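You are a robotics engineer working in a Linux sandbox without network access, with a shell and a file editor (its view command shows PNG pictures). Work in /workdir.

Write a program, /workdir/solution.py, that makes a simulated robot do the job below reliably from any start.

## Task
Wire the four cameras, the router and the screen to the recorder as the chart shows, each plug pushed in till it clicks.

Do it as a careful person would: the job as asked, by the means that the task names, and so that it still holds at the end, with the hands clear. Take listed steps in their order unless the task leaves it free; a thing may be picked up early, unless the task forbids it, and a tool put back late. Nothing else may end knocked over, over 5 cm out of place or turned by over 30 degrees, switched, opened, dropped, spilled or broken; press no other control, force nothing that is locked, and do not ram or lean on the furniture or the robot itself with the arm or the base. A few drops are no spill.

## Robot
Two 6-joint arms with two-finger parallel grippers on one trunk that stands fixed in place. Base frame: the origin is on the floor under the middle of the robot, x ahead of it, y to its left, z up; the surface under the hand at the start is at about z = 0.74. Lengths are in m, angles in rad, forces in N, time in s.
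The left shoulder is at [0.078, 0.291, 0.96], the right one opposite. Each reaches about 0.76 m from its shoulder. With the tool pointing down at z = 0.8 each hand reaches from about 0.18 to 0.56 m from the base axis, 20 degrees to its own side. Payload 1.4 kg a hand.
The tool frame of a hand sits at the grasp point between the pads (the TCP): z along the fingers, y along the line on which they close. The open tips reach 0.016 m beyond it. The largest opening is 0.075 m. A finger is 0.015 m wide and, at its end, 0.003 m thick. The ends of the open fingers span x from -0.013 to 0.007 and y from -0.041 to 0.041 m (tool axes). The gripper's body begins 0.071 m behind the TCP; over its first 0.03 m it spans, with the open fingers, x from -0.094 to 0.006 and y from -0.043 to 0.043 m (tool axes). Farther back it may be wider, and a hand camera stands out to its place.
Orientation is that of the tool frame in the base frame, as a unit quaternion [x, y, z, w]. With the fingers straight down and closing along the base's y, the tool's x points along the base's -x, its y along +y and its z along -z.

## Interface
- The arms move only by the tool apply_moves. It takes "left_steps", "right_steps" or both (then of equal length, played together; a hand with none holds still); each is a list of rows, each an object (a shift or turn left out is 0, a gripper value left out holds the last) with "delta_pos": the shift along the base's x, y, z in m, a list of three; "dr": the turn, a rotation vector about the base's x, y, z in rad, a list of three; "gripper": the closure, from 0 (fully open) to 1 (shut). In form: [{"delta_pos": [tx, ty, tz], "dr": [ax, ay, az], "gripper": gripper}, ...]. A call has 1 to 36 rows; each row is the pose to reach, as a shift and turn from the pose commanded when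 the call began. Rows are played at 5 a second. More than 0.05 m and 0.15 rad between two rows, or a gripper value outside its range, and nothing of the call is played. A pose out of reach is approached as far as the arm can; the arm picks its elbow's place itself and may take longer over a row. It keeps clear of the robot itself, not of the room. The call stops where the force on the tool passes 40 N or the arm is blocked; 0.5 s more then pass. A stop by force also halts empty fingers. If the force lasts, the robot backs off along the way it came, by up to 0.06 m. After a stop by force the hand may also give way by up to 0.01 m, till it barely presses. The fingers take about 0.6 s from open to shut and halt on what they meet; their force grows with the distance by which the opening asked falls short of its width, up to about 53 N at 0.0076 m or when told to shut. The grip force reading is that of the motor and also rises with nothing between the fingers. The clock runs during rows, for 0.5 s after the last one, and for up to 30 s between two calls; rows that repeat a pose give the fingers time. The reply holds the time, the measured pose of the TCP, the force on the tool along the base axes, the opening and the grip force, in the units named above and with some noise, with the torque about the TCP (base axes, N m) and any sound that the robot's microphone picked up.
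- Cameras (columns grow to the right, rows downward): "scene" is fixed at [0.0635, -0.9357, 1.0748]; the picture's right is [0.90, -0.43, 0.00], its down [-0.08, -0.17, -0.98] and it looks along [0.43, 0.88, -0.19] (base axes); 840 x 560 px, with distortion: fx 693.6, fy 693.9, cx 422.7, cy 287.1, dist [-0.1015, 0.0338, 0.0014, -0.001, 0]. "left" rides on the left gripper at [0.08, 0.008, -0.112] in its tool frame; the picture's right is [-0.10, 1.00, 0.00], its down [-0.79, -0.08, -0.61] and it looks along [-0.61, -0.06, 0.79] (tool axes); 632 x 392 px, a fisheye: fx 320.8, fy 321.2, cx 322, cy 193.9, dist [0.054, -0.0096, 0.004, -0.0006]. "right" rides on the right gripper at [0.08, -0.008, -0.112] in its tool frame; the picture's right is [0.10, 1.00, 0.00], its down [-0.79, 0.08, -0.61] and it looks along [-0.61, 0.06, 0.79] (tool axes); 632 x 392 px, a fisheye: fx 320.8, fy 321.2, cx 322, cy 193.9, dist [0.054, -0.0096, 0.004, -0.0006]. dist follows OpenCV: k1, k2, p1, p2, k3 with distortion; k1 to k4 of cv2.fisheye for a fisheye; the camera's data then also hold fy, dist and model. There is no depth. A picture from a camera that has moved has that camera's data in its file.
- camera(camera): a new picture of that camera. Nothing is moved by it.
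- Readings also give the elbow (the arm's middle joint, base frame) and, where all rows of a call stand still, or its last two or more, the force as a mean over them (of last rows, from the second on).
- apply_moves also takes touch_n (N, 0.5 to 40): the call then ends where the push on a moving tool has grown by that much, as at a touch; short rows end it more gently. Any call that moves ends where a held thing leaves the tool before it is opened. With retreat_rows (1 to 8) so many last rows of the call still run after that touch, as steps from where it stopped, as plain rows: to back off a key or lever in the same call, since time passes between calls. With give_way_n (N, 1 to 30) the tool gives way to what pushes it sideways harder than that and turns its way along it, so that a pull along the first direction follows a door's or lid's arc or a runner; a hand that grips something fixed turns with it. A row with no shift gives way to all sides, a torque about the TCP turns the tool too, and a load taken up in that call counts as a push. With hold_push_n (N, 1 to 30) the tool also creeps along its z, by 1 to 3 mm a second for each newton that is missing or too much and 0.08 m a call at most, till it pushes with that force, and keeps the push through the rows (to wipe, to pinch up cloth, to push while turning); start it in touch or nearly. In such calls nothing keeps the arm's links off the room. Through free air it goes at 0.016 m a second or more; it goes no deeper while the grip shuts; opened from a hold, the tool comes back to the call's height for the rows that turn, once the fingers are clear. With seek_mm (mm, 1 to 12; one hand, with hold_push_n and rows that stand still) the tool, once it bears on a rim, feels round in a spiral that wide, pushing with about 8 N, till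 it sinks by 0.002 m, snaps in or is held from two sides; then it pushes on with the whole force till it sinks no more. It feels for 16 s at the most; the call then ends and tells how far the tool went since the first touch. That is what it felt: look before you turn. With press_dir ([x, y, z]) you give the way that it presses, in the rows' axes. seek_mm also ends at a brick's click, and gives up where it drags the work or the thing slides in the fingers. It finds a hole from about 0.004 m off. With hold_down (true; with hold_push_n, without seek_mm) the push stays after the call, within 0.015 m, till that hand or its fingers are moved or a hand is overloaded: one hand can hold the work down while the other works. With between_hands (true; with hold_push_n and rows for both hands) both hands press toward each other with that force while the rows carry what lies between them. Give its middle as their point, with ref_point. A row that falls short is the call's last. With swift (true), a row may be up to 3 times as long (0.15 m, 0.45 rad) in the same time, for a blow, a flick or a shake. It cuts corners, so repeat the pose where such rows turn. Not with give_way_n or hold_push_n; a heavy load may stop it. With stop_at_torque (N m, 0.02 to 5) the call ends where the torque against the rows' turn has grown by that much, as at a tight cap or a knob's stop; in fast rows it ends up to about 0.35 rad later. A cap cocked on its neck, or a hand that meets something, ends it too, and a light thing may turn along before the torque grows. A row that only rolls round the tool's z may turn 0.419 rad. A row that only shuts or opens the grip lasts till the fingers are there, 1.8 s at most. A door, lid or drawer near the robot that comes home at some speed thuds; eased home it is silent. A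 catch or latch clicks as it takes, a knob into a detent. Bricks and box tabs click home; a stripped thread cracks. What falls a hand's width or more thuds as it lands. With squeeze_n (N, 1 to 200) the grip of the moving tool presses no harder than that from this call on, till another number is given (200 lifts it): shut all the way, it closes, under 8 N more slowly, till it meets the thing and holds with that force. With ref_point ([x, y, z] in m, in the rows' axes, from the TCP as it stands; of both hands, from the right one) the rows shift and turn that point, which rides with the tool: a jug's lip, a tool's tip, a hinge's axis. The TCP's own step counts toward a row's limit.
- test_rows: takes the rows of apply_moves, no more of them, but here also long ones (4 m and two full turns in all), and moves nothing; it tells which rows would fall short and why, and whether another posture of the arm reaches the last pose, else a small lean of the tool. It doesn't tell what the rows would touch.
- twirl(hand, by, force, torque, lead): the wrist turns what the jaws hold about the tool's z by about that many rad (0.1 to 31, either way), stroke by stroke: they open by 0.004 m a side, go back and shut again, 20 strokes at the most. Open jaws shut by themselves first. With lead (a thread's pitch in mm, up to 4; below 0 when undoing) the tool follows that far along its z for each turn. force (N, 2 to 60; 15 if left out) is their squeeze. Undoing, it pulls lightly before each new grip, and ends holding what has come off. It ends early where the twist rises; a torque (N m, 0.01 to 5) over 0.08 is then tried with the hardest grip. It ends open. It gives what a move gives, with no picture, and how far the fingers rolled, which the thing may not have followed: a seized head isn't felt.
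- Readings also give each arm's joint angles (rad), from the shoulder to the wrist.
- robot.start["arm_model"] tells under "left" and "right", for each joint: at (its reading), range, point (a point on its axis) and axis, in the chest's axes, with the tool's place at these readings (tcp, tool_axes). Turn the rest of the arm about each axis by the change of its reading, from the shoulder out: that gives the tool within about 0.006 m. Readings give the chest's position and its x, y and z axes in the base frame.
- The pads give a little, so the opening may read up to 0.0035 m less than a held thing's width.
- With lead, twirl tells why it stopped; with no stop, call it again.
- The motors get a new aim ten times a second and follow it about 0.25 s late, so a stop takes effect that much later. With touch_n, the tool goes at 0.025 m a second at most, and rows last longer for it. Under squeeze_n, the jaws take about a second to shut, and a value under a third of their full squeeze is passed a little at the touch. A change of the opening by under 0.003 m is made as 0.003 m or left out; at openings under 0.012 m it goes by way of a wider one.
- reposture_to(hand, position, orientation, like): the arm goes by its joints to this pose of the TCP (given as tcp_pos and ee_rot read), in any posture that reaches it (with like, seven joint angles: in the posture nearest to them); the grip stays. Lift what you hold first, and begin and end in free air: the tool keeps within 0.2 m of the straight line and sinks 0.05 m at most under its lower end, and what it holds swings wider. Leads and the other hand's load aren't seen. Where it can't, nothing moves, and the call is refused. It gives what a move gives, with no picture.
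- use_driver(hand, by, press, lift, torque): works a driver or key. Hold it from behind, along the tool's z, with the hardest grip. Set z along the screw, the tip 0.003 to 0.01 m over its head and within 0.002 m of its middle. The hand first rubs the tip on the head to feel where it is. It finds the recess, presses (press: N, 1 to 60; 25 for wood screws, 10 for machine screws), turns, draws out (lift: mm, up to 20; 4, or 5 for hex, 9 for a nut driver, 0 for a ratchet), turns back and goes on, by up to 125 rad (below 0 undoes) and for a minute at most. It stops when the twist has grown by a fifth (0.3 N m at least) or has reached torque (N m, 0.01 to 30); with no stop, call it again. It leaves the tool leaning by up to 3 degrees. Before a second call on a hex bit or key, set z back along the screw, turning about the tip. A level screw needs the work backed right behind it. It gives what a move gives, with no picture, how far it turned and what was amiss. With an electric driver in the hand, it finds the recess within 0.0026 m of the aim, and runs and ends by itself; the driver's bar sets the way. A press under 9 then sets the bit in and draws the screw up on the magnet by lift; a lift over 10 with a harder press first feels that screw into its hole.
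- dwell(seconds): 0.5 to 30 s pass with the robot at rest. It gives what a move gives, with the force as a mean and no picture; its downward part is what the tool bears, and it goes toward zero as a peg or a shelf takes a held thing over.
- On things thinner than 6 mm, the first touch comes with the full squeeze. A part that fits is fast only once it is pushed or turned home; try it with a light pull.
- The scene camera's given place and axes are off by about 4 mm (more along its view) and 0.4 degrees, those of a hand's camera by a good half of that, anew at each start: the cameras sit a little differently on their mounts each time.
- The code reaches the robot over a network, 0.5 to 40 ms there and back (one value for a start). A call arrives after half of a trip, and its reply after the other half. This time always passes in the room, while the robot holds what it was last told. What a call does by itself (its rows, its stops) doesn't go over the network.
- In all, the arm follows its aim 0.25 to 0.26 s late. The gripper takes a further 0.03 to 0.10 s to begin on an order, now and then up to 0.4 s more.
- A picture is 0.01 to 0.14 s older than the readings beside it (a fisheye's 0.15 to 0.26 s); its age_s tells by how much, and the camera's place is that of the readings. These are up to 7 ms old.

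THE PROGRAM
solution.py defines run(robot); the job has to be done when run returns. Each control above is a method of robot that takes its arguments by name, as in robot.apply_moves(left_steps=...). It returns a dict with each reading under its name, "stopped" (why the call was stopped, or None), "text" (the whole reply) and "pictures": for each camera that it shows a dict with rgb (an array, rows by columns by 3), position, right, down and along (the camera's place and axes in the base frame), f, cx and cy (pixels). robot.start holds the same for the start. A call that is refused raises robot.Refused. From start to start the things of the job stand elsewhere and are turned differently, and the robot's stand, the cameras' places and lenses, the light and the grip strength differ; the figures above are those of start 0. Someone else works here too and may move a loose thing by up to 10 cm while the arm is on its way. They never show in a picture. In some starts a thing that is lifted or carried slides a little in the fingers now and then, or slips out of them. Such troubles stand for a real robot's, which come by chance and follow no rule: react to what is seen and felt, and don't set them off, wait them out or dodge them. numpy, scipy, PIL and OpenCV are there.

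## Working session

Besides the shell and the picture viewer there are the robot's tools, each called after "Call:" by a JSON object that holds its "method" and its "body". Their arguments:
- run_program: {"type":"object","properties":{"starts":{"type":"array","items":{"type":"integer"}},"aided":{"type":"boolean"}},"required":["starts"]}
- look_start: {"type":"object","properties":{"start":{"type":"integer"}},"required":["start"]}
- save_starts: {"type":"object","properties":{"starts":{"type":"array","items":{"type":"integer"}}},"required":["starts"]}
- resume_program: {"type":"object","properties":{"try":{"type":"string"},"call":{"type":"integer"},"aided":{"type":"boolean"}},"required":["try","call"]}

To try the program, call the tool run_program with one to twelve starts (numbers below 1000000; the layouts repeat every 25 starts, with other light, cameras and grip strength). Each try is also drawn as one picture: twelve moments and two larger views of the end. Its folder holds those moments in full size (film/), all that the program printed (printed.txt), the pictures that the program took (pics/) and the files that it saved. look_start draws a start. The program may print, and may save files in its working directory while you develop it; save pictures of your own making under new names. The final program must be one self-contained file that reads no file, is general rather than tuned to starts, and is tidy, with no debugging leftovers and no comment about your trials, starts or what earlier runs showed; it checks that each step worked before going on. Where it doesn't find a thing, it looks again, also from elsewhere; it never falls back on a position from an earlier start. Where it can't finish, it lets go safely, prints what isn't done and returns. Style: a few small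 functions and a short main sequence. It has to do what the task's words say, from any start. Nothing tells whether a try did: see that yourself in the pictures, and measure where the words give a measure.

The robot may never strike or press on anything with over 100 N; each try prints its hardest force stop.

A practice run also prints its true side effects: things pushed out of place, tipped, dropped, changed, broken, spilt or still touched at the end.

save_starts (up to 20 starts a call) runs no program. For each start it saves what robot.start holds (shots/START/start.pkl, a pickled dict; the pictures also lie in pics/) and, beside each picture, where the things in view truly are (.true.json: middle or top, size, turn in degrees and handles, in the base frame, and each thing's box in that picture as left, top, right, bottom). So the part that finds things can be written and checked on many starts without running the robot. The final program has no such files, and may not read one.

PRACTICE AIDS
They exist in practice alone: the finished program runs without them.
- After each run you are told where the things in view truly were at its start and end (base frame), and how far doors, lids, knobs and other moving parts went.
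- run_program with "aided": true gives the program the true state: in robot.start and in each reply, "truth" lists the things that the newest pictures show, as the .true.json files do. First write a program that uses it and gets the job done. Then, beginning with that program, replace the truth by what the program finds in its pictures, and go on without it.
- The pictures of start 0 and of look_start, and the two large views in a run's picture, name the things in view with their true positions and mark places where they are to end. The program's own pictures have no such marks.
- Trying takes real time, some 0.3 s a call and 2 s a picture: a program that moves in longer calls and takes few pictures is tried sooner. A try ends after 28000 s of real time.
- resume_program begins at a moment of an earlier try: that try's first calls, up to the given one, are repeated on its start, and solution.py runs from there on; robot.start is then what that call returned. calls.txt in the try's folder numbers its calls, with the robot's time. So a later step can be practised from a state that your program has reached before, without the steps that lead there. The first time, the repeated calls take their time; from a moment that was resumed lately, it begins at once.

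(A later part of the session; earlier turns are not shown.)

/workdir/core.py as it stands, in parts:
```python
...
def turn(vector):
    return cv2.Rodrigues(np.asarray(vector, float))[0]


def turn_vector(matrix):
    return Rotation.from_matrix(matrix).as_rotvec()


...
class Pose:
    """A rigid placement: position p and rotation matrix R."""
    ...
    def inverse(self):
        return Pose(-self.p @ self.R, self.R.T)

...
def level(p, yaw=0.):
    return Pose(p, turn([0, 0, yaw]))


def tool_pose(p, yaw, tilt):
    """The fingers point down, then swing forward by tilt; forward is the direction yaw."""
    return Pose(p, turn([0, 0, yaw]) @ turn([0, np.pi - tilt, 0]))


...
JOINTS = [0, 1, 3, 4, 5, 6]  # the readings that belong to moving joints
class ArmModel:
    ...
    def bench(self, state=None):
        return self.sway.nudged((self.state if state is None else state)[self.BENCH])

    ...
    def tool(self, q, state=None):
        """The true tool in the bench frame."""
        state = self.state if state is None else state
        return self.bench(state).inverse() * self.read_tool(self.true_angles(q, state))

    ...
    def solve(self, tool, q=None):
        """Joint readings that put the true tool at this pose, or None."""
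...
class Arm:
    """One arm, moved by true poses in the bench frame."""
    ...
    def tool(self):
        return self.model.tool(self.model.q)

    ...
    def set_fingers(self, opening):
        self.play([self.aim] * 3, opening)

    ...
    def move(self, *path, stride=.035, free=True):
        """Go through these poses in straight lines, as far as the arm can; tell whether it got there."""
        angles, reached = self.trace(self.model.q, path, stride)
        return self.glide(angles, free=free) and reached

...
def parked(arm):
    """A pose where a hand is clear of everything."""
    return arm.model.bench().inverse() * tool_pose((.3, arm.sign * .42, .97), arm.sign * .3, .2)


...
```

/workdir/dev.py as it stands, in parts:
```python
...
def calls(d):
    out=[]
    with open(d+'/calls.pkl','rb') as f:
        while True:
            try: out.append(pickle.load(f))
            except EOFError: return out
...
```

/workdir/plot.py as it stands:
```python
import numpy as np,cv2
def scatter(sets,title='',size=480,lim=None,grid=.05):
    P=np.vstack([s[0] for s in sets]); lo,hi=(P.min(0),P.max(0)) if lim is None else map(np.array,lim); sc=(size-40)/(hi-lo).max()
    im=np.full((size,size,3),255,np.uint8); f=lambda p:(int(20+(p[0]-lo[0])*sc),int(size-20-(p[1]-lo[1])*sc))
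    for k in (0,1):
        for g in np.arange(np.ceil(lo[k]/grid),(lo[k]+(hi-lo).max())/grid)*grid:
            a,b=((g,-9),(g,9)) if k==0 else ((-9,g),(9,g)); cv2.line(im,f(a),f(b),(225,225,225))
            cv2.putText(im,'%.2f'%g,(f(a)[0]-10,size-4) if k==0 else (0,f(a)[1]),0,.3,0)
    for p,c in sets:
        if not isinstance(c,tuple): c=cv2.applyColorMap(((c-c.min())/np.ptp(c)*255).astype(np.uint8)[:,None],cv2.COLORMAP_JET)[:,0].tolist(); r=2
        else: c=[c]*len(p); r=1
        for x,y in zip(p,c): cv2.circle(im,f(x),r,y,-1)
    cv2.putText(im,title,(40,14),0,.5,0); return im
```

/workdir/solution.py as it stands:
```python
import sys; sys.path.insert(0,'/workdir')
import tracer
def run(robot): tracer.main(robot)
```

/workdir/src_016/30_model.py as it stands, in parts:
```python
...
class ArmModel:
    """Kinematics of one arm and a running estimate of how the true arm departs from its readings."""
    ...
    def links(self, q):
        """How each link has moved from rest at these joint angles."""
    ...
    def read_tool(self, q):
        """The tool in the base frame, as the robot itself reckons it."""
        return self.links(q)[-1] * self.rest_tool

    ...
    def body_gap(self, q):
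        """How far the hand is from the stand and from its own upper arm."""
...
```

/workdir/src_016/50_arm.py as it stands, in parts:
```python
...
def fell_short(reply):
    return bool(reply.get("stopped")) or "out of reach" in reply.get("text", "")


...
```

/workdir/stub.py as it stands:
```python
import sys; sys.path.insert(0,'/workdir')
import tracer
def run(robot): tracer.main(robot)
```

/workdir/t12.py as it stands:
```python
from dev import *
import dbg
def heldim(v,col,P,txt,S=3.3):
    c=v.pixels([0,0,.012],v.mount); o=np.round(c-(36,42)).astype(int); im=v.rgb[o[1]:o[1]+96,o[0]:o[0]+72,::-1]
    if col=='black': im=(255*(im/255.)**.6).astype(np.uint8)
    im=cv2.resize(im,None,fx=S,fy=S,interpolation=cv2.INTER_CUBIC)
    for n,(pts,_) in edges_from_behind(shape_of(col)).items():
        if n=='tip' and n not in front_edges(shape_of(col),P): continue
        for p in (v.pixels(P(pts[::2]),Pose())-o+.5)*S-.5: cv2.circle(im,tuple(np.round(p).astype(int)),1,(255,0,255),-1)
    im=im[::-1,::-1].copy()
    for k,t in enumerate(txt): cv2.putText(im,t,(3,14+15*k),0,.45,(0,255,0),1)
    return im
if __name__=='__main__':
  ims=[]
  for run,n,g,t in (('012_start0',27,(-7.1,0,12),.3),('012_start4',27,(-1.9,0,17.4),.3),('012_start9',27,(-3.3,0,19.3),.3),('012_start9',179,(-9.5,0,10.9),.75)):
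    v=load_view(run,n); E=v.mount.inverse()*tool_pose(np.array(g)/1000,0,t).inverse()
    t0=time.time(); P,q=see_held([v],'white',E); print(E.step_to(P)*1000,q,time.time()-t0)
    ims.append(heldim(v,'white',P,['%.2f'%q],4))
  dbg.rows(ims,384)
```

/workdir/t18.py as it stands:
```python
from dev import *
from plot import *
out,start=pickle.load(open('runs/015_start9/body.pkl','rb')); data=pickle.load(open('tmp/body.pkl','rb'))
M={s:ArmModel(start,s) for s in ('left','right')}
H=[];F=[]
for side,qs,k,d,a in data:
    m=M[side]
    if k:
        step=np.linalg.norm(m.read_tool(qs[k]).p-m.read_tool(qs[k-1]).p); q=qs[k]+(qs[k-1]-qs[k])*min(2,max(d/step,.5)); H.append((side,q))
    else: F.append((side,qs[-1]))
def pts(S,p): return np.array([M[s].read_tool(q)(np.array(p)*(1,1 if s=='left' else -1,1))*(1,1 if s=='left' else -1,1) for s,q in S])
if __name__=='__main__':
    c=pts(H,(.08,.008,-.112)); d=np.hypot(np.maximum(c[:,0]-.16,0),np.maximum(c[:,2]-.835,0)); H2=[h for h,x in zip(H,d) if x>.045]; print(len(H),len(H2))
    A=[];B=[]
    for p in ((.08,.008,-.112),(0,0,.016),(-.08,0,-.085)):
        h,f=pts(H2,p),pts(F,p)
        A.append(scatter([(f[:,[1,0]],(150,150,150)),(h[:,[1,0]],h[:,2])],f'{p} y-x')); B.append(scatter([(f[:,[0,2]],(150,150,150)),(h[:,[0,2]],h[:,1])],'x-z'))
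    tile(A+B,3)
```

View /workdir/start0/pics/000_scene.png

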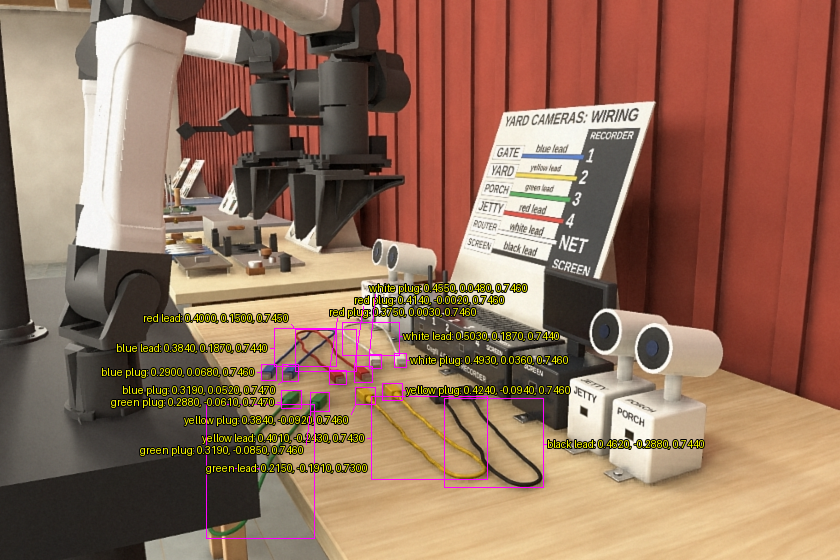

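```bash
cd /workdir && ls runs | tail -20; ls runs/016_start5 2>/dev/null | head -30; cat dev.py; cat t23.py; cat t24.py; cat sm.sh
```

```text
013_start4
013_start9
014_start0
014_start1
014_start2
014_start4
014_start9
015_start9
016_start0
016_start1
016_start10
016_start12
016_start16
016_start2
016_start20
016_start24
016_start3
016_start4
016_start5
016_start8
calls.pkl
calls.txt
dbg
film
film.png
out.txt
pics
printed.txt
solution.py
state_150.pkl
state_189.pkl
state_20.pkl
state_224.pkl
state_257.pkl
state_312.pkl
state_347.pkl
state_385.pkl
state_453.pkl
state_505.pkl
state_543.pkl
state_575.pkl
views
import sys,pickle,time,os
import numpy as np,cv2
import core
from core import *
np.set_printoptions(precision=1,suppress=True,linewidth=200)
def show(P): return f"{P.p*1000} ypr{np.degrees(Rotation.from_matrix(P.R).as_euler('ZYX'))}"
def overlay(view,items,scale=1,box=None):
    im=view.rgb[:,:,::-1]; o=np.zeros(2)
    if box is not None:
        c=view.pixels(box[0]); w,h=box[1]; o=np.clip(np.round(c-(w/2,h/2)),0,(632-w,392-h)).astype(int); im=im[o[1]:o[1]+h,o[0]:o[0]+w]
    im=cv2.resize(im,None,fx=scale,fy=scale,interpolation=cv2.INTER_CUBIC); txt=[]
    for col,P,t in items:
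        pts,_,_=outline(shape_of(col),P.inverse()(view.pose.p))
        for p in (view.pixels(P(pts))-o+.5)*scale-.5: cv2.circle(im,tuple(np.round(p).astype(int)),0 if scale<3 else 1,(255,0,255),-1)
        p=(view.pixels(P([.014+shape_of(col).nose,0,0]))-o+.5)*scale-.5; cv2.circle(im,tuple(np.round(p).astype(int)),2,(255,255,0),-1); txt.append((p,t))
    im=im[::-1,::-1].copy()
    for p,t in txt: cv2.putText(im,t,(int(im.shape[1]-p[0]),int(im.shape[0]-p[1])),0,.4,(255,0,0))
    return im
def tile(ims,cols,f='/workdir/tmp/a.png'):
    ims=list(ims)
    while len(ims)%cols: ims.append(ims[0]*0)
    cv2.imwrite(f,np.vstack([np.hstack(ims[i:i+cols]) for i in range(0,len(ims),cols)]))
def extra(r): return {k:v for k,v in r.items() if not k.startswith(('left','right','chest','text','pictures','truth'))}
class Logged:
    """Development wrapper: records every call and reply."""
    def __init__(s,robot):
        s.robot=robot; s.start=robot.start; s.Refused=robot.Refused; s.n=0; s.t=0; s.moved=0; s.n0=0
        s.f=open('calls.pkl','wb'); s.dump(('start',{},robot.start))
    def dump(s,c):
        r=dict(c[2]); r['pictures']={k:{**p,'rgb':None} for k,p in r.get('pictures',{}).items()}
        pickle.dump((c[0],c[1],r),s.f); s.f.flush()
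    def __getattr__(s,name):
        def f(**kw):
            r=getattr(s.robot,name)(**kw); s.n+=1; s.dump((name,kw,r)); s.t=r.get('t',s.t)
            if name!='camera': s.moved=s.n
            e={k:v for k,v in extra(r).items() if k not in('t','taken','stops so far') and not k.startswith('stopped in') and v}
            if e: print(f'   [#{s.n+s.n0} t={s.t}]',e)
            return r
        return f
def calls(d):
    out=[]
    with open(d+'/calls.pkl','rb') as f:
        while True:
            try: out.append(pickle.load(f))
            except EOFError: return out
def load_view(run,n):
    d=pickle.load(open(f'/workdir/runs/{run}/views/{n:04d}.pkl','rb'))
    v=View(dict(rgb=cv2.imdecode(d['png'],1),f=d['focal'][0],fy=d['focal'][1],cx=d['centre'][0],cy=d['centre'][1],dist=d['lens']),Pose(*d['pose']),Pose(*d['mount']),d['opening']); v.marks=d['marks']; v.side=d['side']
    return v
from dev import *
class C: filled=set()
for s in SOCKET_Y:
    col=[c for c in CHART if s in CHART[c]][0]
    print('%8s'%s,[int(1000*Cell.clearance(C,at_socket(s,col,shape_of(col).nose)*grip_on(0,t),.026)) for t in (.3,.4,.5,.55,.6,.65,.7,.76,.85,.95,1.05)])
def top(v,f):
    x,y=np.meshgrid(np.arange(.0,-.36,-.002),np.arange(.42,-.42,-.002),indexing='ij'); px=v.pixels(np.dstack([x,y,0*x+.003]))
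    ok=sample(v.clear,px)>.5; im=sample(f,px); im=im if im.ndim==3 else np.dstack([im*255]*3); im=im.astype(np.uint8); im[~ok]=(90,60,60); return im
ims=[]
for r,n in (('016_start1',339),('016_start1',375),('016_start10',423),('016_start12',600),('016_start4',640)):
    import glob
    n=max(k for k in (int(f[-8:-4]) for f in glob.glob(f'runs/{r}/views/*')) if k<=n)
    v=load_view(r,n); ims+=[top(v,v.rgb[:,:,::-1].copy()),top(v,np.max([likeness(v,c) for c in CHART],axis=0))]
    u=np.clip((v.shades-2.3)*75,0,255).astype(np.uint8); d=(u.astype(np.float32)-cv2.medianBlur(u,41))/75
    ch=np.linalg.norm(d-d.mean(2,keepdims=True),axis=2); ims.append(top(v,np.clip((ch-.04)/.05,0,1)))
tile(ims,3)
from dev import *
import glob,re
def standing_out(views, colour, socket):
    shape = shape_of(colour)
    gaps, scores = np.arange(-.002, .009, .0004), []
    for gap in gaps:
        plug, steps = at_socket(socket, colour, shape.nose - gap), []
        for view in views:
            points, normals, _ = outline(shape, plug.inverse()(view.pose.p))
            inner, outer = (view.pixels(plug(points + k * normals)) for k in (-.0008, .0008))
            step = np.linalg.norm(sample(view.smooth, inner) - sample(view.smooth, outer), axis=1)
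            steps.append(np.sqrt(step).mean() * sample(view.clear, view.pixels(at_socket(socket, colour, .008)(points))).min())
        scores.append(np.sum(steps))
    return gaps[np.argmax(scores)], np.max(scores)/(np.median(scores)+1e-9)
for s in sys.argv[2:]:
    run=f'{sys.argv[1]}_start{s}'; n=[int(l[1:5]) for l in open(f'runs/{run}/out.txt') if '] empty' in l][-1]
    ns=[k for k in sorted(int(f[-8:-4]) for f in glob.glob(f'runs/{run}/views/*')) if k<=n][-6:]
    vs=[load_view(run,k) for k in ns]; o=[]
    for so in SOCKET_Y:
        col=[c for c in CHART if so in CHART[c]][0]; P=at_socket(so,col,shape_of(col).nose)
        use=[v for v in vs if len(v.marks)>3 and abs(v.pose.p[1]-P.p[1])<.2]
        g,f=standing_out(use,col,so)
        o.append('%4.1f/%2d'%(1000*g,10*f))
    print('%2s'%s,*o)
#!/bin/sh
# sm.sh run : one line per connect
awk '/=====/{if(l)print l; l=$0; sub(/\{\}.*/,"",l); sub(/=====/,"",l); g=""} /grasp/{g=$0; sub(/.*grasp /,"",g); sub(/ leeway.*/,"",g); gsub(/ +/," ",g); sub(/ l-?[0-9].*/,"",g); gsub(/\. /," ",g); gsub(/\.\]/,"]",g); sub(/ at /,"",g)} /\] shut/{l=l" |"g; g=""} /PLUGGED/{l=l" OK"} /FAILED/{l=l" F"} /\] laid/{l=l" L"} /lead to/{s=$0; sub(/.*: /,"",s); if(g){l=l" |"g; g=""}; n=split(s,w," "); l=l" !"w[n-1]"_"w[n]} END{print l}' runs/$1/out.txt
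```

```bash
cd /workdir && ls; grep -l test_rows *.py runs/*/solution.py | head; grep -h "out of reach" -r runs/016_start*/out.txt | head -5; python3 - <<'E'
from dev import *
import glob,re,collections
c=collections.Counter()
for d in glob.glob('runs/016_*'):
    for i,(n,k,r) in enumerate(calls(d)):
        if 'out of reach' in r.get('text',''):
            for l in r['text'].split('\n'):
                if 'out of reach' in l: c[re.sub(r'[-\d.]+','N',l)[:260]]+=1
for k,v in c.items(): print(v,k)
E
```

```text
__pycache__
ba.py
base.py
build.sh
cam.py
core.py
dbg.py
dev.py
ed.py
exp.py
hooks.py
hv.py
kin.py
kin2.py
kinfit.py
lay.py
lg.sh
marks.py
mont.py
pics
plot.py
rd.py
runs
seg.sh
shots
sm.sh
solution.py
src
src_014
src_016
start0
stub.py
t1.py
t10.py
t11.py
t12.py
t13.py
t14.py
t15.py
t16.py
t17.py
t18.py
t19.py
t19b.py
t2.py
t20.py
t21.py
t22.py
t23.py
t24.py
t3.py
t4.py
t5.py
t6.py
t7.py
t8.py
t9.py
tmp
tracer.py
tv.py
vw.py
runs/015_start9/solution.py
14 right hand out of reach, approached as far as the arm can: row N (row N: the arm would meet the robot's body; short by N m and N rad)
1 left hand out of reach, approached as far as the arm can: row N (row N: the arm can't take that pose from this posture; short by N m and N rad)
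11 left hand out of reach, approached as far as the arm can: row N (row N: the arm would meet the robot's body; short by N m and N rad)
```

```bash
cd /workdir && cat runs/015_start9/solution.py; cat runs/015_start9/printed.txt | head -40; ls runs/015_start9; cat t19.py | head -60; cat t19b.py | head -40
```

```text
import sys; sys.path.insert(0,'/workdir')
from core import *
import pickle,time
def run(robot):
    rng=np.random.default_rng(0); out=[]; t0=time.time()
    arms=[Arm(robot,s) for s in ('left','right')]
    for a in arms: a.move(parked(a))
    for a,N in zip(arms,(700,200)):
        m=a.model; B=m.bench().inverse()
        a.move(B*tool_pose((.40,a.sign*.2,.90),0,.2))
        q0=a.aim; P0=m.read_tool(q0); n=0
        while n<N:
            P=tool_pose((rng.uniform(.1,.36),a.sign*rng.uniform(-.28,.45),rng.uniform(.74,.92)),rng.uniform(-2.2,2.2),rng.uniform(-.3,.85))*Pose(R=turn([rng.choice([0,0,.35,-.35]),0,0]))
            q=m.solve(B*P)
            if m.leeway(q)<.02: continue
            n+=1
            qs=[q0+s*(q-q0) for s in np.r_[.15,.3,np.linspace(.4,1,34)]]
            rows=[{"delta_pos":(T.p-P0.p).tolist(),"dr":turn_vector(T.R@P0.R.T).tolist()} for T in map(m.read_tool,qs)]
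            try: r=robot.test_rows(**{a.side+'_steps':rows})
            except robot.Refused as e: print('refused',e); continue
            r={k:v for k,v in r.items() if k!='pictures'}
            out.append((a.side,qs,r))
            if n<3: print(r, time.time()-t0)
            if time.time()-t0>900 and a.side=='left' or time.time()-t0>1100: break
        a.move(parked(a))
    pickle.dump((out,{k:v for k,v in robot.start.items()}),open('body.pkl','wb'))
    print(len(out),time.time()-t0)
{'stopped': None, 'text': 'every row is in reach', 'every row is in reach': ''} 7.01607346534729
{'stopped': None, 'text': "left hand would fall short: row 21, 22, 23, 24, 25, 26, 27, 28, 29, 30, 31, 32, 33, 34, 35, 36 (row 21: the arm would meet the robot's body; short by 0.01 m and 0.035 rad; no clear posture reaches the last pose from here)", 'left hand would fall short': "row 21, 22, 23, 24, 25, 26, 27, 28, 29, 30, 31, 32, 33, 34, 35, 36 (row 21: the arm would meet the robot's body; short by 0.01 m and 0.035 rad; no clear posture reaches the last pose from here)"} 7.233376979827881
{'stopped': None, 'text': "right hand would fall short: row 27, 28, 29, 30, 31, 32, 33, 34, 35, 36 (row 27: the arm would meet the robot's body; short by 0.007 m and 0.052 rad; no clear posture reaches the last pose from here)", 'right hand would fall short': "row 27, 28, 29, 30, 31, 32, 33, 34, 35, 36 (row 27: the arm would meet the robot's body; short by 0.007 m and 0.052 rad; no clear posture reaches the last pose from here)"} 113.99538946151733
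{'stopped': None, 'text': "right hand would fall short: row 32, 33, 34, 35, 36 (row 32: the arm would meet the robot's body; short by 0.006 m and 0.017 rad; no clear posture reaches the last pose from here; it does with the tool turned by [-0.192, 0.14, -0.105] rad about the base axes)", 'right hand would fall short': "row 32, 33, 34, 35, 36 (row 32: the arm would meet the robot's body; short by 0.006 m and 0.017 rad; no clear posture reaches the last pose from here; it does with the tool turned by [-0.192, 0.14, -0.105] rad about the base axes)"} 114.15183854103088
900 146.41787981987
body.pkl
calls.txt
film
film.png
pics
printed.txt
solution.py
from t18 import *
from scipy.optimize import least_squares
np.set_printoptions(precision=3)
def prep(S):
    R=[];P=[];E=[];Sh=[];Wr=[]
    for s,q in S:
        m=M[s]; T=m.read_tool(q); g=np.diag([1,1 if s=='left' else -1,1]); L=m.links(q)
        R.append(g@T.R@g); P.append(g@T.p); E.append(g@L[2](m.points[2])); Sh.append(g@L[1](m.points[1]))
    return list(map(np.array,(R,P,Sh,E)))
h,f=prep(H),prep(F)
def seg(p,a,b):
    t=np.clip(((p-a)*(b-a)).sum(-1)/((b-a)**2).sum(-1),0,1); return np.linalg.norm(p-a-t[...,None]*(b-a),axis=-1)
def dist(x,D,detail=False):
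    R,P,Sh,E=D; X,Z,Y,Rc,Ru,cx,cy,cz,rc,rt,rb,zc,rw=x
    pts=np.array([(cx,cy,cz),(0,.04,.012),(0,-.04,.012),(0,.04,-.08),(0,-.04,-.08),(-.08,.04,-.08),(-.08,-.04,-.08),(-.045,0,-.18)]); r=np.array([rc,rt,rt,rb,rb,rb,rb,rw])
    p=np.einsum('nij,kj->nki',R,pts)+P[:,None]
    e=np.stack([p[...,0]-X,abs(p[...,1])-Y,p[...,2]-Z],-1); box=np.linalg.norm(np.maximum(e,0),axis=-1)+np.minimum(e.max(-1),0)
    col=seg(p,np.array([.06,.3,.8]),np.array([.06,.3,zc]))-Rc; up=seg(p,Sh[:,None],E[:,None])-Ru
    d=np.stack([box,col,up],-1)-r[:,None]
    return d if detail else d.min((1,2))
x0=np.array([.15,.83,.4,.05,.04,.08,.008,-.112,.035,.03,.04,.96,.05])
res=lambda x:np.r_[dist(x,h),3*np.minimum(dist(x,f),0),(x-x0)*.15]
x=least_squares(res,x0,loss='soft_l1',f_scale=.004).x; print(x)
dh,df=dist(x,h),dist(x,f); print(np.percentile(dh,[0,5,25,50,75,95,98,100]),np.sort(df)[:12])
d=dist(x,h,True).reshape(len(dh),-1); import collections; print(sorted(collections.Counter(map(lambda k:divmod(int(k),3),d.argmin(1))).items()))
for i in np.argsort(-dh)[:14]: print(H[i][0],H[i][1],h[1][i],'%.3f'%dh[i],divmod(int(d[i].argmin()),3))
from t18 import *
from scipy.optimize import least_squares
np.set_printoptions(precision=3)
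def prep(S):
    R=[];P=[];E=[];Sh=[];Wr=[]
    for s,q in S:
        m=M[s]; T=m.read_tool(q); g=np.diag([1,1 if s=='left' else -1,1]); L=m.links(q)
        R.append(g@T.R@g); P.append(g@T.p); E.append(g@L[2](m.points[2])); Sh.append(g@L[1](m.points[1]))
    return list(map(np.array,(R,P,Sh,E)))
h,f=prep(H),prep(F)
def seg(p,a,b):
    t=np.clip(((p-a)*(b-a)).sum(-1)/((b-a)**2).sum(-1),0,1); return np.linalg.norm(p-a-t[...,None]*(b-a),axis=-1)
def dist(x,D,detail=False):
    R,P,Sh,E=D; X,Z,Ru,cx,cz,rc,tx,ty,tz,rt,bx,by,bz,rb=x
    pts=np.array([(cx,0,cz),(tx,ty,tz),(tx,-ty,tz),(bx,by,bz),(bx,-by,bz)]); r=np.array([rc,rt,rt,rb,rb])
    p=np.einsum('nij,kj->nki',R,pts)+P[:,None]
    e=np.stack([p[...,0]-X,p[...,2]-Z],-1); box=np.linalg.norm(np.maximum(e,0),axis=-1)
    up=seg(p,Sh[:,None],E[:,None])-Ru
    d=np.stack([box,box+1,up],-1)-r[:,None]
    return d if detail else d.min((1,2))
x0=np.array([.15,.83,.04,.08,-.112,.03,0,.03,0,.03,-.04,.02,-.08,.06])
H=[k for k,p in zip(H,h[1]) if p[1]<.39]; F=[k for k,p in zip(F,f[1]) if p[1]<.39]; h,f=prep(H),prep(F)
res=lambda x:np.r_[dist(x,h),3*np.minimum(dist(x,f),0),(x-x0)*.15]
x=least_squares(res,x0,loss='soft_l1',f_scale=.004).x; print(x)
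dh,df=dist(x,h),dist(x,f); print(np.percentile(dh,[0,5,25,50,75,95,98,100]),np.sort(df)[:12])
d=dist(x,h,True).reshape(len(dh),-1); import collections; print(sorted(collections.Counter(map(lambda k:divmod(int(k),3),d.argmin(1))).items()))
for i in np.argsort(-dh)[:6]: print(H[i][0],H[i][1],h[1][i],'%.3f'%dh[i],divmod(int(d[i].argmin()),3))
```

```bash
cd /workdir && cat t18.py; cat > t25.py <<'E'
from dev import *
import glob,re
np.set_printoptions(precision=2)
OUT=[]
for d in sorted(glob.glob('runs/016_*')):
    cs=calls(d); st=cs[0][2]; M={s:ArmModel(st,s) for s in('left','right')}
    for m in M.values(): m.state[:]=0
    for i,(n,k,r) in enumerate(cs):
        if 'out of reach' in r.get('text',''):
            s=list(k)[0].split('_')[0]; m=M[s]; q=np.array(r[s+'_joint angles'])[JOINTS]; T=m.read_tool(q); L=m.links(q)
            l=[l for l in r['text'].split('\n') if 'out of reach' in l][0]
            print(d[9:],i,s[0],re.findall(r'row (\d+)',l)[0],len(k[s+'_steps']),'q',q,'tcp',T.p,'z',T.R[:,2],'cam',T(m.BALLS[0,:3]),'wr',L[2](m.points[3]),'gap %.3f'%m.body_gap(q),r[s+'_width'],l[-25:])
print(m.points,m.axes,m.rest,m.limits,m.rest_tool.p)
E
python3 t25.py
```

```text
from dev import *
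from plot import *
out,start=pickle.load(open('runs/015_start9/body.pkl','rb')); data=pickle.load(open('tmp/body.pkl','rb'))
M={s:ArmModel(start,s) for s in ('left','right')}
H=[];F=[]
for side,qs,k,d,a in data:
    m=M[side]
    if k:
        step=np.linalg.norm(m.read_tool(qs[k]).p-m.read_tool(qs[k-1]).p); q=qs[k]+(qs[k-1]-qs[k])*min(2,max(d/step,.5)); H.append((side,q))
    else: F.append((side,qs[-1]))
def pts(S,p): return np.array([M[s].read_tool(q)(np.array(p)*(1,1 if s=='left' else -1,1))*(1,1 if s=='left' else -1,1) for s,q in S])
if __name__=='__main__':
    c=pts(H,(.08,.008,-.112)); d=np.hypot(np.maximum(c[:,0]-.16,0),np.maximum(c[:,2]-.835,0)); H2=[h for h,x in zip(H,d) if x>.045]; print(len(H),len(H2))
    A=[];B=[]
    for p in ((.08,.008,-.112),(0,0,.016),(-.08,0,-.085)):
        h,f=pts(H2,p),pts(F,p)
        A.append(scatter([(f[:,[1,0]],(150,150,150)),(h[:,[1,0]],h[:,2])],f'{p} y-x')); B.append(scatter([(f[:,[0,2]],(150,150,150)),(h[:,[0,2]],h[:,1])],'x-z'))
    tile(A+B,3)
start1 352 l 7 11 q [ 1.06  0.15  2.35 -0.13  2.13  0.58] tcp [ 0.31 -0.    0.87] z [ 0.75 -0.25 -0.61] cam [0.16 0.04 0.88] wr [0.18 0.08 1.06] gap 0.001 0.0154 t by 0.017 m and 0.0 rad)
start1 370 l 9 13 q [ 0.94 -0.03  2.57 -0.2   2.05  0.48] tcp [0.31 0.06 0.87] z [ 0.75 -0.24 -0.61] cam [0.16 0.1  0.88] wr [0.18 0.14 1.06] gap 0.000 0.0151 t by 0.019 m and 0.0 rad)
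start1 438 l 6 11 q [0.84 0.12 2.43 0.06 2.   0.51] tcp [0.31 0.09 0.83] z [ 0.62 -0.06 -0.78] cam [0.17 0.12 0.88] wr [0.22 0.12 1.05] gap 0.004 0.0151  by 0.03 m and 0.017 rad)
start1 458 l 6 10 q [ 0.86 -0.12  2.62 -0.06  2.2   0.67] tcp [0.31 0.12 0.87] z [ 0.79 -0.01 -0.61] cam [0.16 0.12 0.88] wr [0.18 0.16 1.06] gap 0.001 0.0151 rt by 0.02 m and 0.0 rad)
start10 816 r 10 12 q [ 0.5  -0.49  2.56  0.78  1.69  0.47] tcp [ 0.21 -0.22  0.89] z [ 0.31  0.03 -0.95] cam [ 0.09 -0.22  0.98] wr [ 0.18 -0.23  1.13] gap 0.009 0.0745 t by 0.004 m and 0.0 rad)
start12 365 l 25 31 q [1.1  0.76 1.45 0.85 2.16 1.33] tcp [ 0.31 -0.07  0.82] z [ 0.53  0.19 -0.83] cam [ 0.18 -0.11  0.87] wr [ 0.26 -0.09  1.05] gap 0.008 0.0151 t by 0.017 m and 0.0 rad)
start12 366 l 1 6 q [1.1  0.76 1.45 0.85 2.16 1.33] tcp [ 0.31 -0.07  0.82] z [ 0.53  0.19 -0.83] cam [ 0.18 -0.11  0.87] wr [ 0.26 -0.09  1.05] gap 0.008 0.0151 by 0.024 m and 0.017 rad)
start12 473 l 3 9 q [ 0.49  0.27  2.45  0.63  1.18 -2.  ] tcp [0.23 0.18 0.77] z [-0.35 -0.25 -0.9 ] cam [0.34 0.26 0.85] wr [0.28 0.18 1.02] gap 0.012 0.0367 by 0.006 m and 0.017 rad)
start12 474 l 1 4 q [ 0.49  0.27  2.45  0.63  1.18 -2.  ] tcp [0.23 0.18 0.77] z [-0.35 -0.25 -0.9 ] cam [0.34 0.26 0.85] wr [0.28 0.18 1.02] gap 0.012 0.0367 by 0.018 m and 0.017 rad)
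start12 490 l 2 9 q [ 0.5   0.26  2.45  0.63  1.18 -1.99] tcp [0.24 0.17 0.78] z [-0.34 -0.25 -0.91] cam [0.34 0.26 0.85] wr [0.28 0.18 1.02] gap 0.014 0.0365 t by 0.003 m and 0.0 rad)
start12 491 l 1 4 q [ 0.5   0.26  2.45  0.63  1.18 -1.99] tcp [0.24 0.17 0.78] z [-0.34 -0.25 -0.91] cam [0.34 0.26 0.85] wr [0.28 0.18 1.02] gap 0.014 0.0365 by 0.018 m and 0.017 rad)
start2 478 l 2 23 q [ 0.7   1.14  0.66  1.19  0.93 -0.11] tcp [ 0.38 -0.1   0.86] z [-0.3  -0.54 -0.79] cam [0.36 0.03 0.94] wr [ 0.45 -0.03  1.07] gap 0.130 0.0556  by 0.01 m and 0.105 rad)
start2 608 r 2 19 q [ 0.49 -0.42  2.55  0.76  1.67  0.42] tcp [ 0.21 -0.22  0.88] z [ 0.27  0.03 -0.96] cam [ 0.1  -0.22  0.98] wr [ 0.19 -0.23  1.12] gap 0.007 0.0596  by 0.007 m and 0.14 rad)
start2 609 r 1 20 q [ 0.49 -0.42  2.55  0.76  1.67  0.42] tcp [ 0.21 -0.22  0.88] z [ 0.27  0.03 -0.96] cam [ 0.1  -0.22  0.98] wr [ 0.19 -0.23  1.12] gap 0.007 0.0596 by 0.005 m and 0.087 rad)
start2 618 r 2 18 q [ 0.52 -0.41  2.54  0.74  1.65  0.39] tcp [ 0.21 -0.21  0.88] z [ 0.27  0.06 -0.96] cam [ 0.1  -0.23  0.98] wr [ 0.19 -0.22  1.12] gap 0.007 0.0596 by 0.004 m and 0.052 rad)
start2 619 r 1 20 q [ 0.52 -0.41  2.54  0.74  1.65  0.39] tcp [ 0.21 -0.21  0.88] z [ 0.27  0.06 -0.96] cam [ 0.1  -0.23  0.98] wr [ 0.19 -0.22  1.12] gap 0.007 0.0596 by 0.004 m and 0.087 rad)
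start2 646 r 1 8 q [ 0.46 -0.46  2.54  0.76  1.67  0.43] tcp [ 0.22 -0.22  0.89] z [ 0.31  0.04 -0.95] cam [ 0.1  -0.22  0.98] wr [ 0.19 -0.23  1.13] gap 0.009 0.075 by 0.018 m and 0.017 rad)
start24 611 r 10 16 q [-0.13 -0.36  2.38  0.92  1.54 -0.04] tcp [ 0.24 -0.32  0.91] z [ 0.2   0.01 -0.98] cam [ 0.13 -0.31  1.01] wr [ 0.23 -0.32  1.15] gap 0.003 0.075 t by 0.011 m and 0.0 rad)
start24 642 r 10 16 q [-0.13 -0.36  2.38  0.92  1.53 -0.03] tcp [ 0.24 -0.32  0.91] z [ 0.2   0.01 -0.98] cam [ 0.13 -0.31  1.01] wr [ 0.23 -0.32  1.15] gap 0.003 0.075 t by 0.013 m and 0.0 rad)
start24 675 r 10 16 q [-0.15 -0.36  2.38  0.92  1.53 -0.07] tcp [ 0.24 -0.32  0.91] z [ 0.2   0.01 -0.98] cam [ 0.13 -0.32  1.01] wr [ 0.23 -0.33  1.15] gap 0.003 0.075 t by 0.007 m and 0.0 rad)
start24 710 r 10 16 q [-0.13 -0.36  2.38  0.92  1.54 -0.04] tcp [ 0.24 -0.32  0.91] z [ 0.2   0.01 -0.98] cam [ 0.13 -0.31  1.01] wr [ 0.23 -0.32  1.15] gap 0.003 0.075 t by 0.011 m and 0.0 rad)
start24 743 r 11 17 q [-0.15 -0.36  2.38  0.92  1.53 -0.06] tcp [ 0.24 -0.32  0.91] z [ 0.2   0.01 -0.98] cam [ 0.13 -0.32  1.01] wr [ 0.23 -0.33  1.15] gap 0.003 0.075 t by 0.013 m and 0.0 rad)
start24 774 r 11 17 q [-0.12 -0.35  2.38  0.92  1.54 -0.03] tcp [ 0.24 -0.32  0.91] z [ 0.2   0.01 -0.98] cam [ 0.13 -0.31  1.01] wr [ 0.23 -0.32  1.15] gap 0.003 0.075  by 0.02 m and 0.017 rad)
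start4 661 l 11 17 q [1.08 0.68 1.77 1.05 2.64 0.88] tcp [0.31 0.1  0.85] z [ 0.69  0.56 -0.45] cam [0.17 0.08 0.87] wr [ 0.24 -0.04  1.01] gap -0.002 0.0121 t by 0.021 m and 0.0 rad)
start8 630 r 2 15 q [ 0.57 -0.32  2.51  0.76  1.7   0.39] tcp [ 0.21 -0.21  0.87] z [ 0.23 -0.01 -0.97] cam [ 0.1  -0.22  0.97] wr [ 0.2  -0.21  1.12] gap 0.010 0.0597 by 0.002 m and 0.052 rad)
start8 631 r 1 19 q [ 0.56 -0.32  2.51  0.76  1.7   0.39] tcp [ 0.21 -0.21  0.87] z [ 0.23 -0.01 -0.97] cam [ 0.1  -0.22  0.97] wr [ 0.2  -0.21  1.12] gap 0.010 0.0597 by 0.006 m and 0.087 rad)
[[ 0.06 -0.3   0.92]
 [ 0.08 -0.3   0.96]
 [ 0.07 -0.3   1.22]
 [ 0.32 -0.28  1.23]
 [ 0.36 -0.28  1.15]
 [ 0.32 -0.28  1.12]] [[ 0.    0.    1.  ]
 [-0.07  1.    0.  ]
 [-0.07  1.    0.  ]
 [-0.07  1.    0.  ]
 [-1.   -0.07 -0.  ]
 [ 0.    0.01 -1.  ]] [ 0.07 -0.04  1.84  1.34  1.56  0.07] [[-2.58 -1.54  0.03 -1.54  0.03 -2.06]
 [ 3.02  2.06  3.05  1.54  3.11  2.06]] [ 0.28 -0.28  0.99]
```

```bash
cd /workdir && cat > solution.py <<'E'
import sys; sys.path.insert(0,'/workdir')
from core import *
import pickle,time,re
def run(robot):
    arms=[Arm(robot,s) for s in ('left','right')]
    for a in arms: a.move(parked(a))
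    a=arms[0]; m=a.model; B=m.bench().inverse()
    a.move(B*tool_pose((.36,.1,.87),-.8,.2))
    for op in (.075,.026):
        a.set_fingers(op); q0=a.aim; P0=m.read_tool(q0)
        for y in (.06,-.08):
          for yaw in (-1.57,-1.2,-2.,1.2,-2.6):
            for tilt in (0,.4,.76):
                o=[]
                for lean in (0,.35,-.35):
                    qs=[m.solve(B*level((x,y,.755),yaw)*Pose(R=turn([lean,0,0]))*tool_pose((0,0,0),0,tilt)) for x in np.linspace(.30,.15,31)]
                    qs=[q for q in qs if q is not None]
                    if not qs or min((qs[0]-m.limits[0]).min(),(m.limits[1]-qs[0]).min())<0: o.append('-'); continue
                    qs=[q0+s*(qs[0]-q0) for s in (.2,.4,.6,.8)]+qs
                    rows=[{"delta_pos":(T.p-P0.p).tolist(),"dr":turn_vector(T.R@P0.R.T).tolist()} for T in map(m.read_tool,qs)]
                    r=robot.test_rows(left_steps=rows); k=re.findall(r'\(row (\d+): ([^;]*)',r['text'])
                    kk=int(k[0][0])-2 if k else len(qs)-1
                    o.append('x%.3f gap%.3f %s'%((m.bench()*m.tool(qs[kk])).p[0],m.body_gap(qs[kk]),k[0][1][-8:] if k else ''))
                print(op,y,yaw,tilt,' | '.join(o))
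E
```

```text
(no output)
```

Call:
{"method": "run_program", "body": {"starts": [20]}}

```text
start 20: the program ran to its end; ended at 29 s after 147 calls; force stops 0; side effects: none; picture: runs/017_start20/film.png
truly, at the start (base frame, m): blue lead middle [0.215, 0.019, 0.743]; blue plug middle [0.211, -0.132, 0.746], turned -174.0 degrees; blue plug middle [0.251, -0.127, 0.746], turned -174.0 degrees; yellow lead middle [0.381, -0.397, 0.745]; yellow plug middle [0.341, -0.257, 0.746], turned 9.0 degrees; yellow plug middle [0.374, -0.244, 0.746], turned 1.0 degrees; green lead middle [0.293, -0.343, 0.743]; green plug middle [0.254, -0.195, 0.746], turned 8.0 degrees; green plug middle [0.295, -0.195, 0.746], turned 7.0 degrees; red lead middle [0.377, 0.032, 0.744]; red plug middle [0.333, -0.113, 0.746], turned 169.0 degrees; red plug middle [0.369, -0.118, 0.746], turned 178.0 degrees; white lead middle [0.424, 0.013, 0.744]; white plug middle [0.428, -0.138, 0.746], turned -176.0 degrees; white plug middle [0.464, -0.131, 0.746], turned -170.0 degrees; black lead middle [0.42, -0.453, 0.743]
truly, at the end (base frame, m): blue lead middle [0.215, 0.019, 0.743]; blue plug middle [0.211, -0.132, 0.746], turned -174.0 degrees; blue plug middle [0.251, -0.127, 0.746], turned -174.0 degrees; yellow lead middle [0.381, -0.397, 0.745]; yellow plug middle [0.341, -0.257, 0.746], turned 9.0 degrees; yellow plug middle [0.374, -0.244, 0.746], turned 1.0 degrees; green lead middle [0.293, -0.343, 0.743]; green plug middle [0.254, -0.195, 0.746], turned 8.0 degrees; green plug middle [0.295, -0.195, 0.746], turned 7.0 degrees; red lead middle [0.377, 0.032, 0.744]; red plug middle [0.333, -0.113, 0.746], turned 169.0 degrees; red plug middle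 [0.369, -0.118, 0.746], turned 178.0 degrees; white lead middle [0.424, 0.013, 0.744]; white plug middle [0.428, -0.138, 0.746], turned -176.0 degrees; white plug middle [0.464, -0.131, 0.746], turned -170.0 degrees; black lead middle [0.42, -0.453, 0.743]
27 t's body
0.026 0.06 -1.57 0.4 x0.205 gap-0.024 t's body | x0.240 gap-0.006 t's body | x0.180 gap-0.026 t's body
0.026 0.06 -1.57 0.76 x0.200 gap-0.028 t's body | x0.240 gap-0.003 t's body | x0.185 gap-0.024 t's body
0.026 0.06 -1.2 0 x0.200 gap-0.021 t's body | x0.230 gap-0.007 t's body | x0.180 gap-0.025 t's body
0.026 0.06 -1.2 0.4 x0.215 gap-0.014 t's body | x0.245 gap-0.002 t's body | x0.190 gap-0.019 t's body
0.026 0.06 -1.2 0.76 x0.220 gap-0.017 t's body | x0.245 gap-0.006 t's body | x0.205 gap-0.013 t's body
0.026 0.06 -2.0 0 x0.235 gap0.002 t's body | x0.260 gap0.002 t's body | x0.215 gap0.004 t's body
0.026 0.06 -2.0 0.4 x0.220 gap-0.001 t's body | x0.250 gap0.001 t's body | x0.195 gap-0.009 t's body
0.026 0.06 -2.0 0.76 x0.205 gap-0.007 t's body | x0.240 gap0.005 t's body | x0.175 gap-0.026 t's body
0.026 0.06 1.2 0 x0.215 gap-0.006 houlder) | x0.180 gap-0.024 t's body | x0.245 gap0.006 houlder)
0.026 0.06 1.2 0.4 - | x0.245 gap0.036 houlder) | -
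0.026 0.06 1.2 0.76 - | - | -
0.026 0.06 -2.6 0 x0.260 gap-0.004 t's body | x0.270 gap-0.008 t's body | x0.250 gap0.000 t's body
0.026 0.06 -2.6 0.4 x0.235 gap0.003 t's body | x0.250 gap0.000 t's body | x0.220 gap0.006 t's body
0.026 0.06 -2.6 0.76 - | - | x0.185 gap-0.006 t's body
0.026 -0.08 -1.57 0 x0.205 gap-0.025 t's body | x0.230 gap-0.017 t's body | x0.180 gap-0.028 t's body
0.026 -0.08 -1.57 0.4 x0.205 gap-0.024 t's body | x0.240 gap-0.007 t's body | x0.180 gap-0.027 t's body
0.026 -0.08 -1.57 0.76 x0.200 gap-0.029 t's body | x0.245 gap0.001 t's body | x0.185 gap-0.024 t's body
0.026 -0.08 -1.2 0 x0.200 gap-0.022 t's body | x0.230 gap-0.008 t's body | x0.180 gap-0.025 t's body
0.026 -0.08 -1.2 0.4 x0.215 gap-0.015 t's body | x0.245 gap-0.003 t's body | x0.190 gap-0.020 t's body
0.026 -0.08 -1.2 0.76 x0.220 gap-0.017 t's body | x0.245 gap-0.006 t's body | x0.210 gap-0.009 t's body
0.026 -0.08 -2.0 0 x0.240 gap0.006 t's body | x0.260 gap0.001 t's body | -
0.026 -0.08 -2.0 0.4 x0.220 gap-0.001 t's body | x0.250 gap0.000 t's body | x0.195 gap-0.009 t's body
0.026 -0.08 -2.0 0.76 x0.205 gap-0.008 t's body | x0.240 gap0.005 t's body | x0.175 gap-0.026 t's body
0.026 -0.08 1.2 0 - | x0.280 gap0.076 houlder) | -
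0.026 -0.08 1.2 0.4 - | - | -
0.026 -0.08 1.2 0.76 - | - | -
0.026 -0.08 -2.6 0 x0.260 gap-0.004 t's body | x0.270 gap-0.009 t's body | -
0.026 -0.08 -2.6 0.4 x0.235 gap0.003 t's body | x0.250 gap-0.000 t's body | -
0.026 -0.08 -2.6 0.76 x0.205 gap0.006 t's body | x0.225 gap0.006 t's body | -
```

```bash
cd /workdir && cp stub.py solution.py; for f in runs/016_start*/out.txt runs/014_start*/out.txt; do grep -B2 -A4 "press False" $f | grep -v slip | cut -c1-130 | sed "s|^|$(echo $f | cut -c6-16 | tr -d 'star/_') |"; done | head -120
```

```text
01610 [  96  165.4]    push 24 nose [   8.9 -115.6   45.5] ang [-0.1  0.   0.1] [-30.4, -1.0, -2.4]
01610 [  97  167.0]    push 0 nose [  12.2 -115.1   43.8] ang [ 0.2  0.5 -0.2] [-0.5, 1.6, -2.1]
01610 [  97  167.0] press False [12.2 -0.2 -1.2]
01610 [  98  168.7]    push 0 nose [   9.6 -112.8   42.6] ang [ 1.2 -3.1 -0. ] [23.5, 6.0, -19.1]
01610 [  99  170.5]    push -4 nose [   7.3 -112.8   41.3] ang [ 1.2 -2.8  0. ] [25.5, 3.7, -20.0]
01610    [#100 t=171.4] {'stopped': 'stopped in row 2 (right hand): the force on the tool passed its limit at 40 N (the readings are fro
01610 [ 100  171.4]    push -8 nose [   6.7 -111.7   43. ] ang [ 1.2 -3.6  0.3] [-0.7, 0.1, 0.7]
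01612 [ 277  437.7]    push 24 nose [ 11.7 -70.5  45.2] ang [ 0.7 -0.3 -0.9] [-32.2, 8.1, 1.8]
01612 [ 278  439.2]    push 0 nose [ 14.8 -68.5  44.9] ang [0.  0.2 0.1] [0.6, -0.4, -0.1]
01612 [ 278  439.2] press False [14.8  0.4 -0.1]
01612 [ 279  441.0]    push 0 nose [ 12.5 -69.6  44.8] ang [-2.2 -2.9  0.4] [16.6, -9.1, -6.6]
01612 [ 280  442.8]    push -4 nose [ 11.1 -68.7  43.3] ang [-2.3 -3.   0.4] [18.6, -7.2, -7.9]
01612 [ 281  444.5]    push -8 nose [ 10.9 -68.8  43.8] ang [-2.4 -2.9  0.5] [22.8, -7.2, -7.8]
01612 [ 282  446.2]    push -12 nose [ 10.3 -68.4  43.8] ang [-2.6 -2.9  0.6] [24.4, -8.2, -8.7]
01612 --
01612 [ 306  477.3]    push 24 nose [ 10.9 -69.2  44.5] ang [ 0.3 -0.3  0.1] [-32.3, 8.5, 2.2]
01612 [ 307  478.9]    push 0 nose [ 14.4 -67.2  44.9] ang [-0.2  0.4  0.3] [2.1, -2.8, -1.3]
01612 [ 307  478.9] press False [14.4  1.7 -0.1]
01612 [ 308  480.9]    push 0 nose [ 12.  -68.1  44.7] ang [-2.  -3.   0.9] [18.6, -12.1, -8.3]
01612 [ 309  482.6]    push -4 nose [ 10.6 -67.1  42.9] ang [-1.9 -2.7  0.8] [16.1, -3.5, -6.7]
01612 [ 310  484.4]    push -8 nose [  9.8 -67.3  43.3] ang [-2.1 -2.7  0.7] [22.3, -5.5, -1.2]
01612 [ 311  486.1]    push -12 nose [  8.9 -67.3  42.9] ang [-2.3 -2.6  0.9] [20.5, -2.8, -0.3]
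0165 [  91  179.2]    push 24 nose [ 12.6 -68.2  45.2] ang [-0.9 -0.4  0.7] [-30.2, -1.6, 2.1]
0165 [  92  180.7]    push 0 nose [ 16.4 -68.4  44.3] ang [ 0.1  0.2 -0.1] [1.7, 2.5, -0.5]
0165 [  92  180.7] press False [16.4  0.5 -0.7]
0165    [#93 t=182.7] {'stopped': 'stopped in row 6 (right hand): the force on the tool passed its limit at 40 N (the readings are from
0165 [  93  182.7]    push 0 nose [ 12.9 -66.8  44.5] ang [ 1.2 -4.3  0.7] [-1.1, -0.3, -0.1]
0165    [#94 t=183.9] {'stopped': 'stopped in row 4 (right hand): the force on the tool passed its limit at 40 N (the readings are from
0165 [  94  183.9]    push -4 nose [ 12.4 -66.4  44.4] ang [ 1.3 -4.2  0.6] [-1.0, -0.4, 0.9]
0165 --
0165 [ 120  215.6]    push 24 nose [  9.7 -68.9  44.7] ang [-0.5  0.2  0.1] [-30.6, -1.4, 4.2]
0165 [ 121  217.1]    push 0 nose [ 12.9 -69.2  43.2] ang [ 0.2  0.5 -0. ] [1.2, 1.8, -2.7]
0165 [ 121  217.1] press False [12.9 -0.3 -1.8]
0165 [ 122  218.9]    push 0 nose [ 10.5 -67.7  43.1] ang [ 1.7 -4.  -0.1] [21.9, 4.0, -15.9]
0165 [ 123  220.6]    push -4 nose [  9.  -67.6  41.7] ang [ 1.5 -3.8 -0.3] [23.2, 3.0, -9.4]
0165 [ 124  222.3]    push -8 nose [  6.6 -67.6  42. ] ang [ 1.6 -3.5 -0.3] [21.8, 3.7, -6.1]
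0165    [#125 t=224.1] {'heard': 'pop'}
0168 [ 169  274.3]    push 24 nose [   9.3 -115.2   45.5] ang [-0.2 -0.2  0.1] [-30.0, 1.1, 4.3]
0168 [ 170  275.8]    push 0 nose [  13.  -115.1   44.5] ang [0.1 0.4 0. ] [0.1, 2.2, 1.1]
0168 [ 170  275.8] press False [13.  -0.2 -0.5]
0168    [#171 t=277.7] {'stopped': 'stopped in row 6 (right hand): the force on the tool passed its limit at 41 N (the readings are fro
0168 [ 171  277.7]    push 0 nose [  10.2 -113.    43.9] ang [ 0.4 -3.4  0.4] [-2.3, -0.3, -0.5]
0168    [#172 t=278.8] {'stopped': 'stopped in row 3 (right hand): the force on the tool passed its limit at 40 N (the readings are fro
0168 [ 172  278.8]    push -4 nose [   9.7 -113.    44.2] ang [ 0.4 -3.4  0.1] [-3.1, -0.9, 2.1]
0142 [ 126  207.9]    push 0 nose [   4.9 -206.2   48. ] ang [0.  0.1 0.2] [-5.5, 1.1, 2.8]
0142 [ 126  207.9] press False [4.9 1.5 3. ]
0142 [ 127  209.8]    push 0 nose [ -13.3 -208.6   47.6] ang [-0.1 -0.  -0.1] [1.2, 0.5, -2.0]
0142 [ 128  211.0]    push 0 nose [ -14.8 -209.6   46.6] ang [-0.2  0.2 -0.2] [1.8, -1.0, -2.0]
0142 [ 128  211.0] drawn True [-14.8  -1.9   1.6]
0142 [ 132  216.7] measure 0.58 [0.4 1.5 0.9] [-0.1  1.8  0.5] pad [ 3.4 -1.3  2.6] tilt 0.79
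```

```bash
cd /workdir && cat hv.py; grep -h "press True" runs/016_start*/out.txt | sed 's/.*True \[ *//' | awk '{print int($1+.5)}' | sort -n | uniq -c | tr '\n' ';'; grep -h -B2 "press True" runs/016_start*/out.txt | grep push | awk '{for(i=1;i<NF;i++) if($i=="push") print $(i+1)}' | sort -n | uniq -c
```

```text
# hv.py run:n:colour[:tilt] ...  held plug crops (last two views up to call n), raw and with the fit
from t12 import *
import glob
ims=[]
for a in sys.argv[1:]:
    run,n,col,*t=a.split(':'); t=float(t[0]) if t else .76
    ns=[k for k in sorted(int(f[-8:-4]) for f in glob.glob(f'runs/{run}/views/*')) if k<=int(n)][-2:]
    vs=[load_view(run,k) for k in ns]; E=vs[0].mount.inverse()*grip_on(0,t).inverse()
    P,q=see_held(vs,col,E); d=E.step_to(P)
    ims.append(heldim(vs[-1],col,P,[f'{run[9:]}:{n}','%.2f %.1f'%(q,np.degrees(d[4]))],3))
dbg.rows(ims,288)
      1 9;      5 10;     14 11;      6 12;     11 13;     29 14;     55 15;      7 16;    128 0
     26 13
     96 16
      6 19
```

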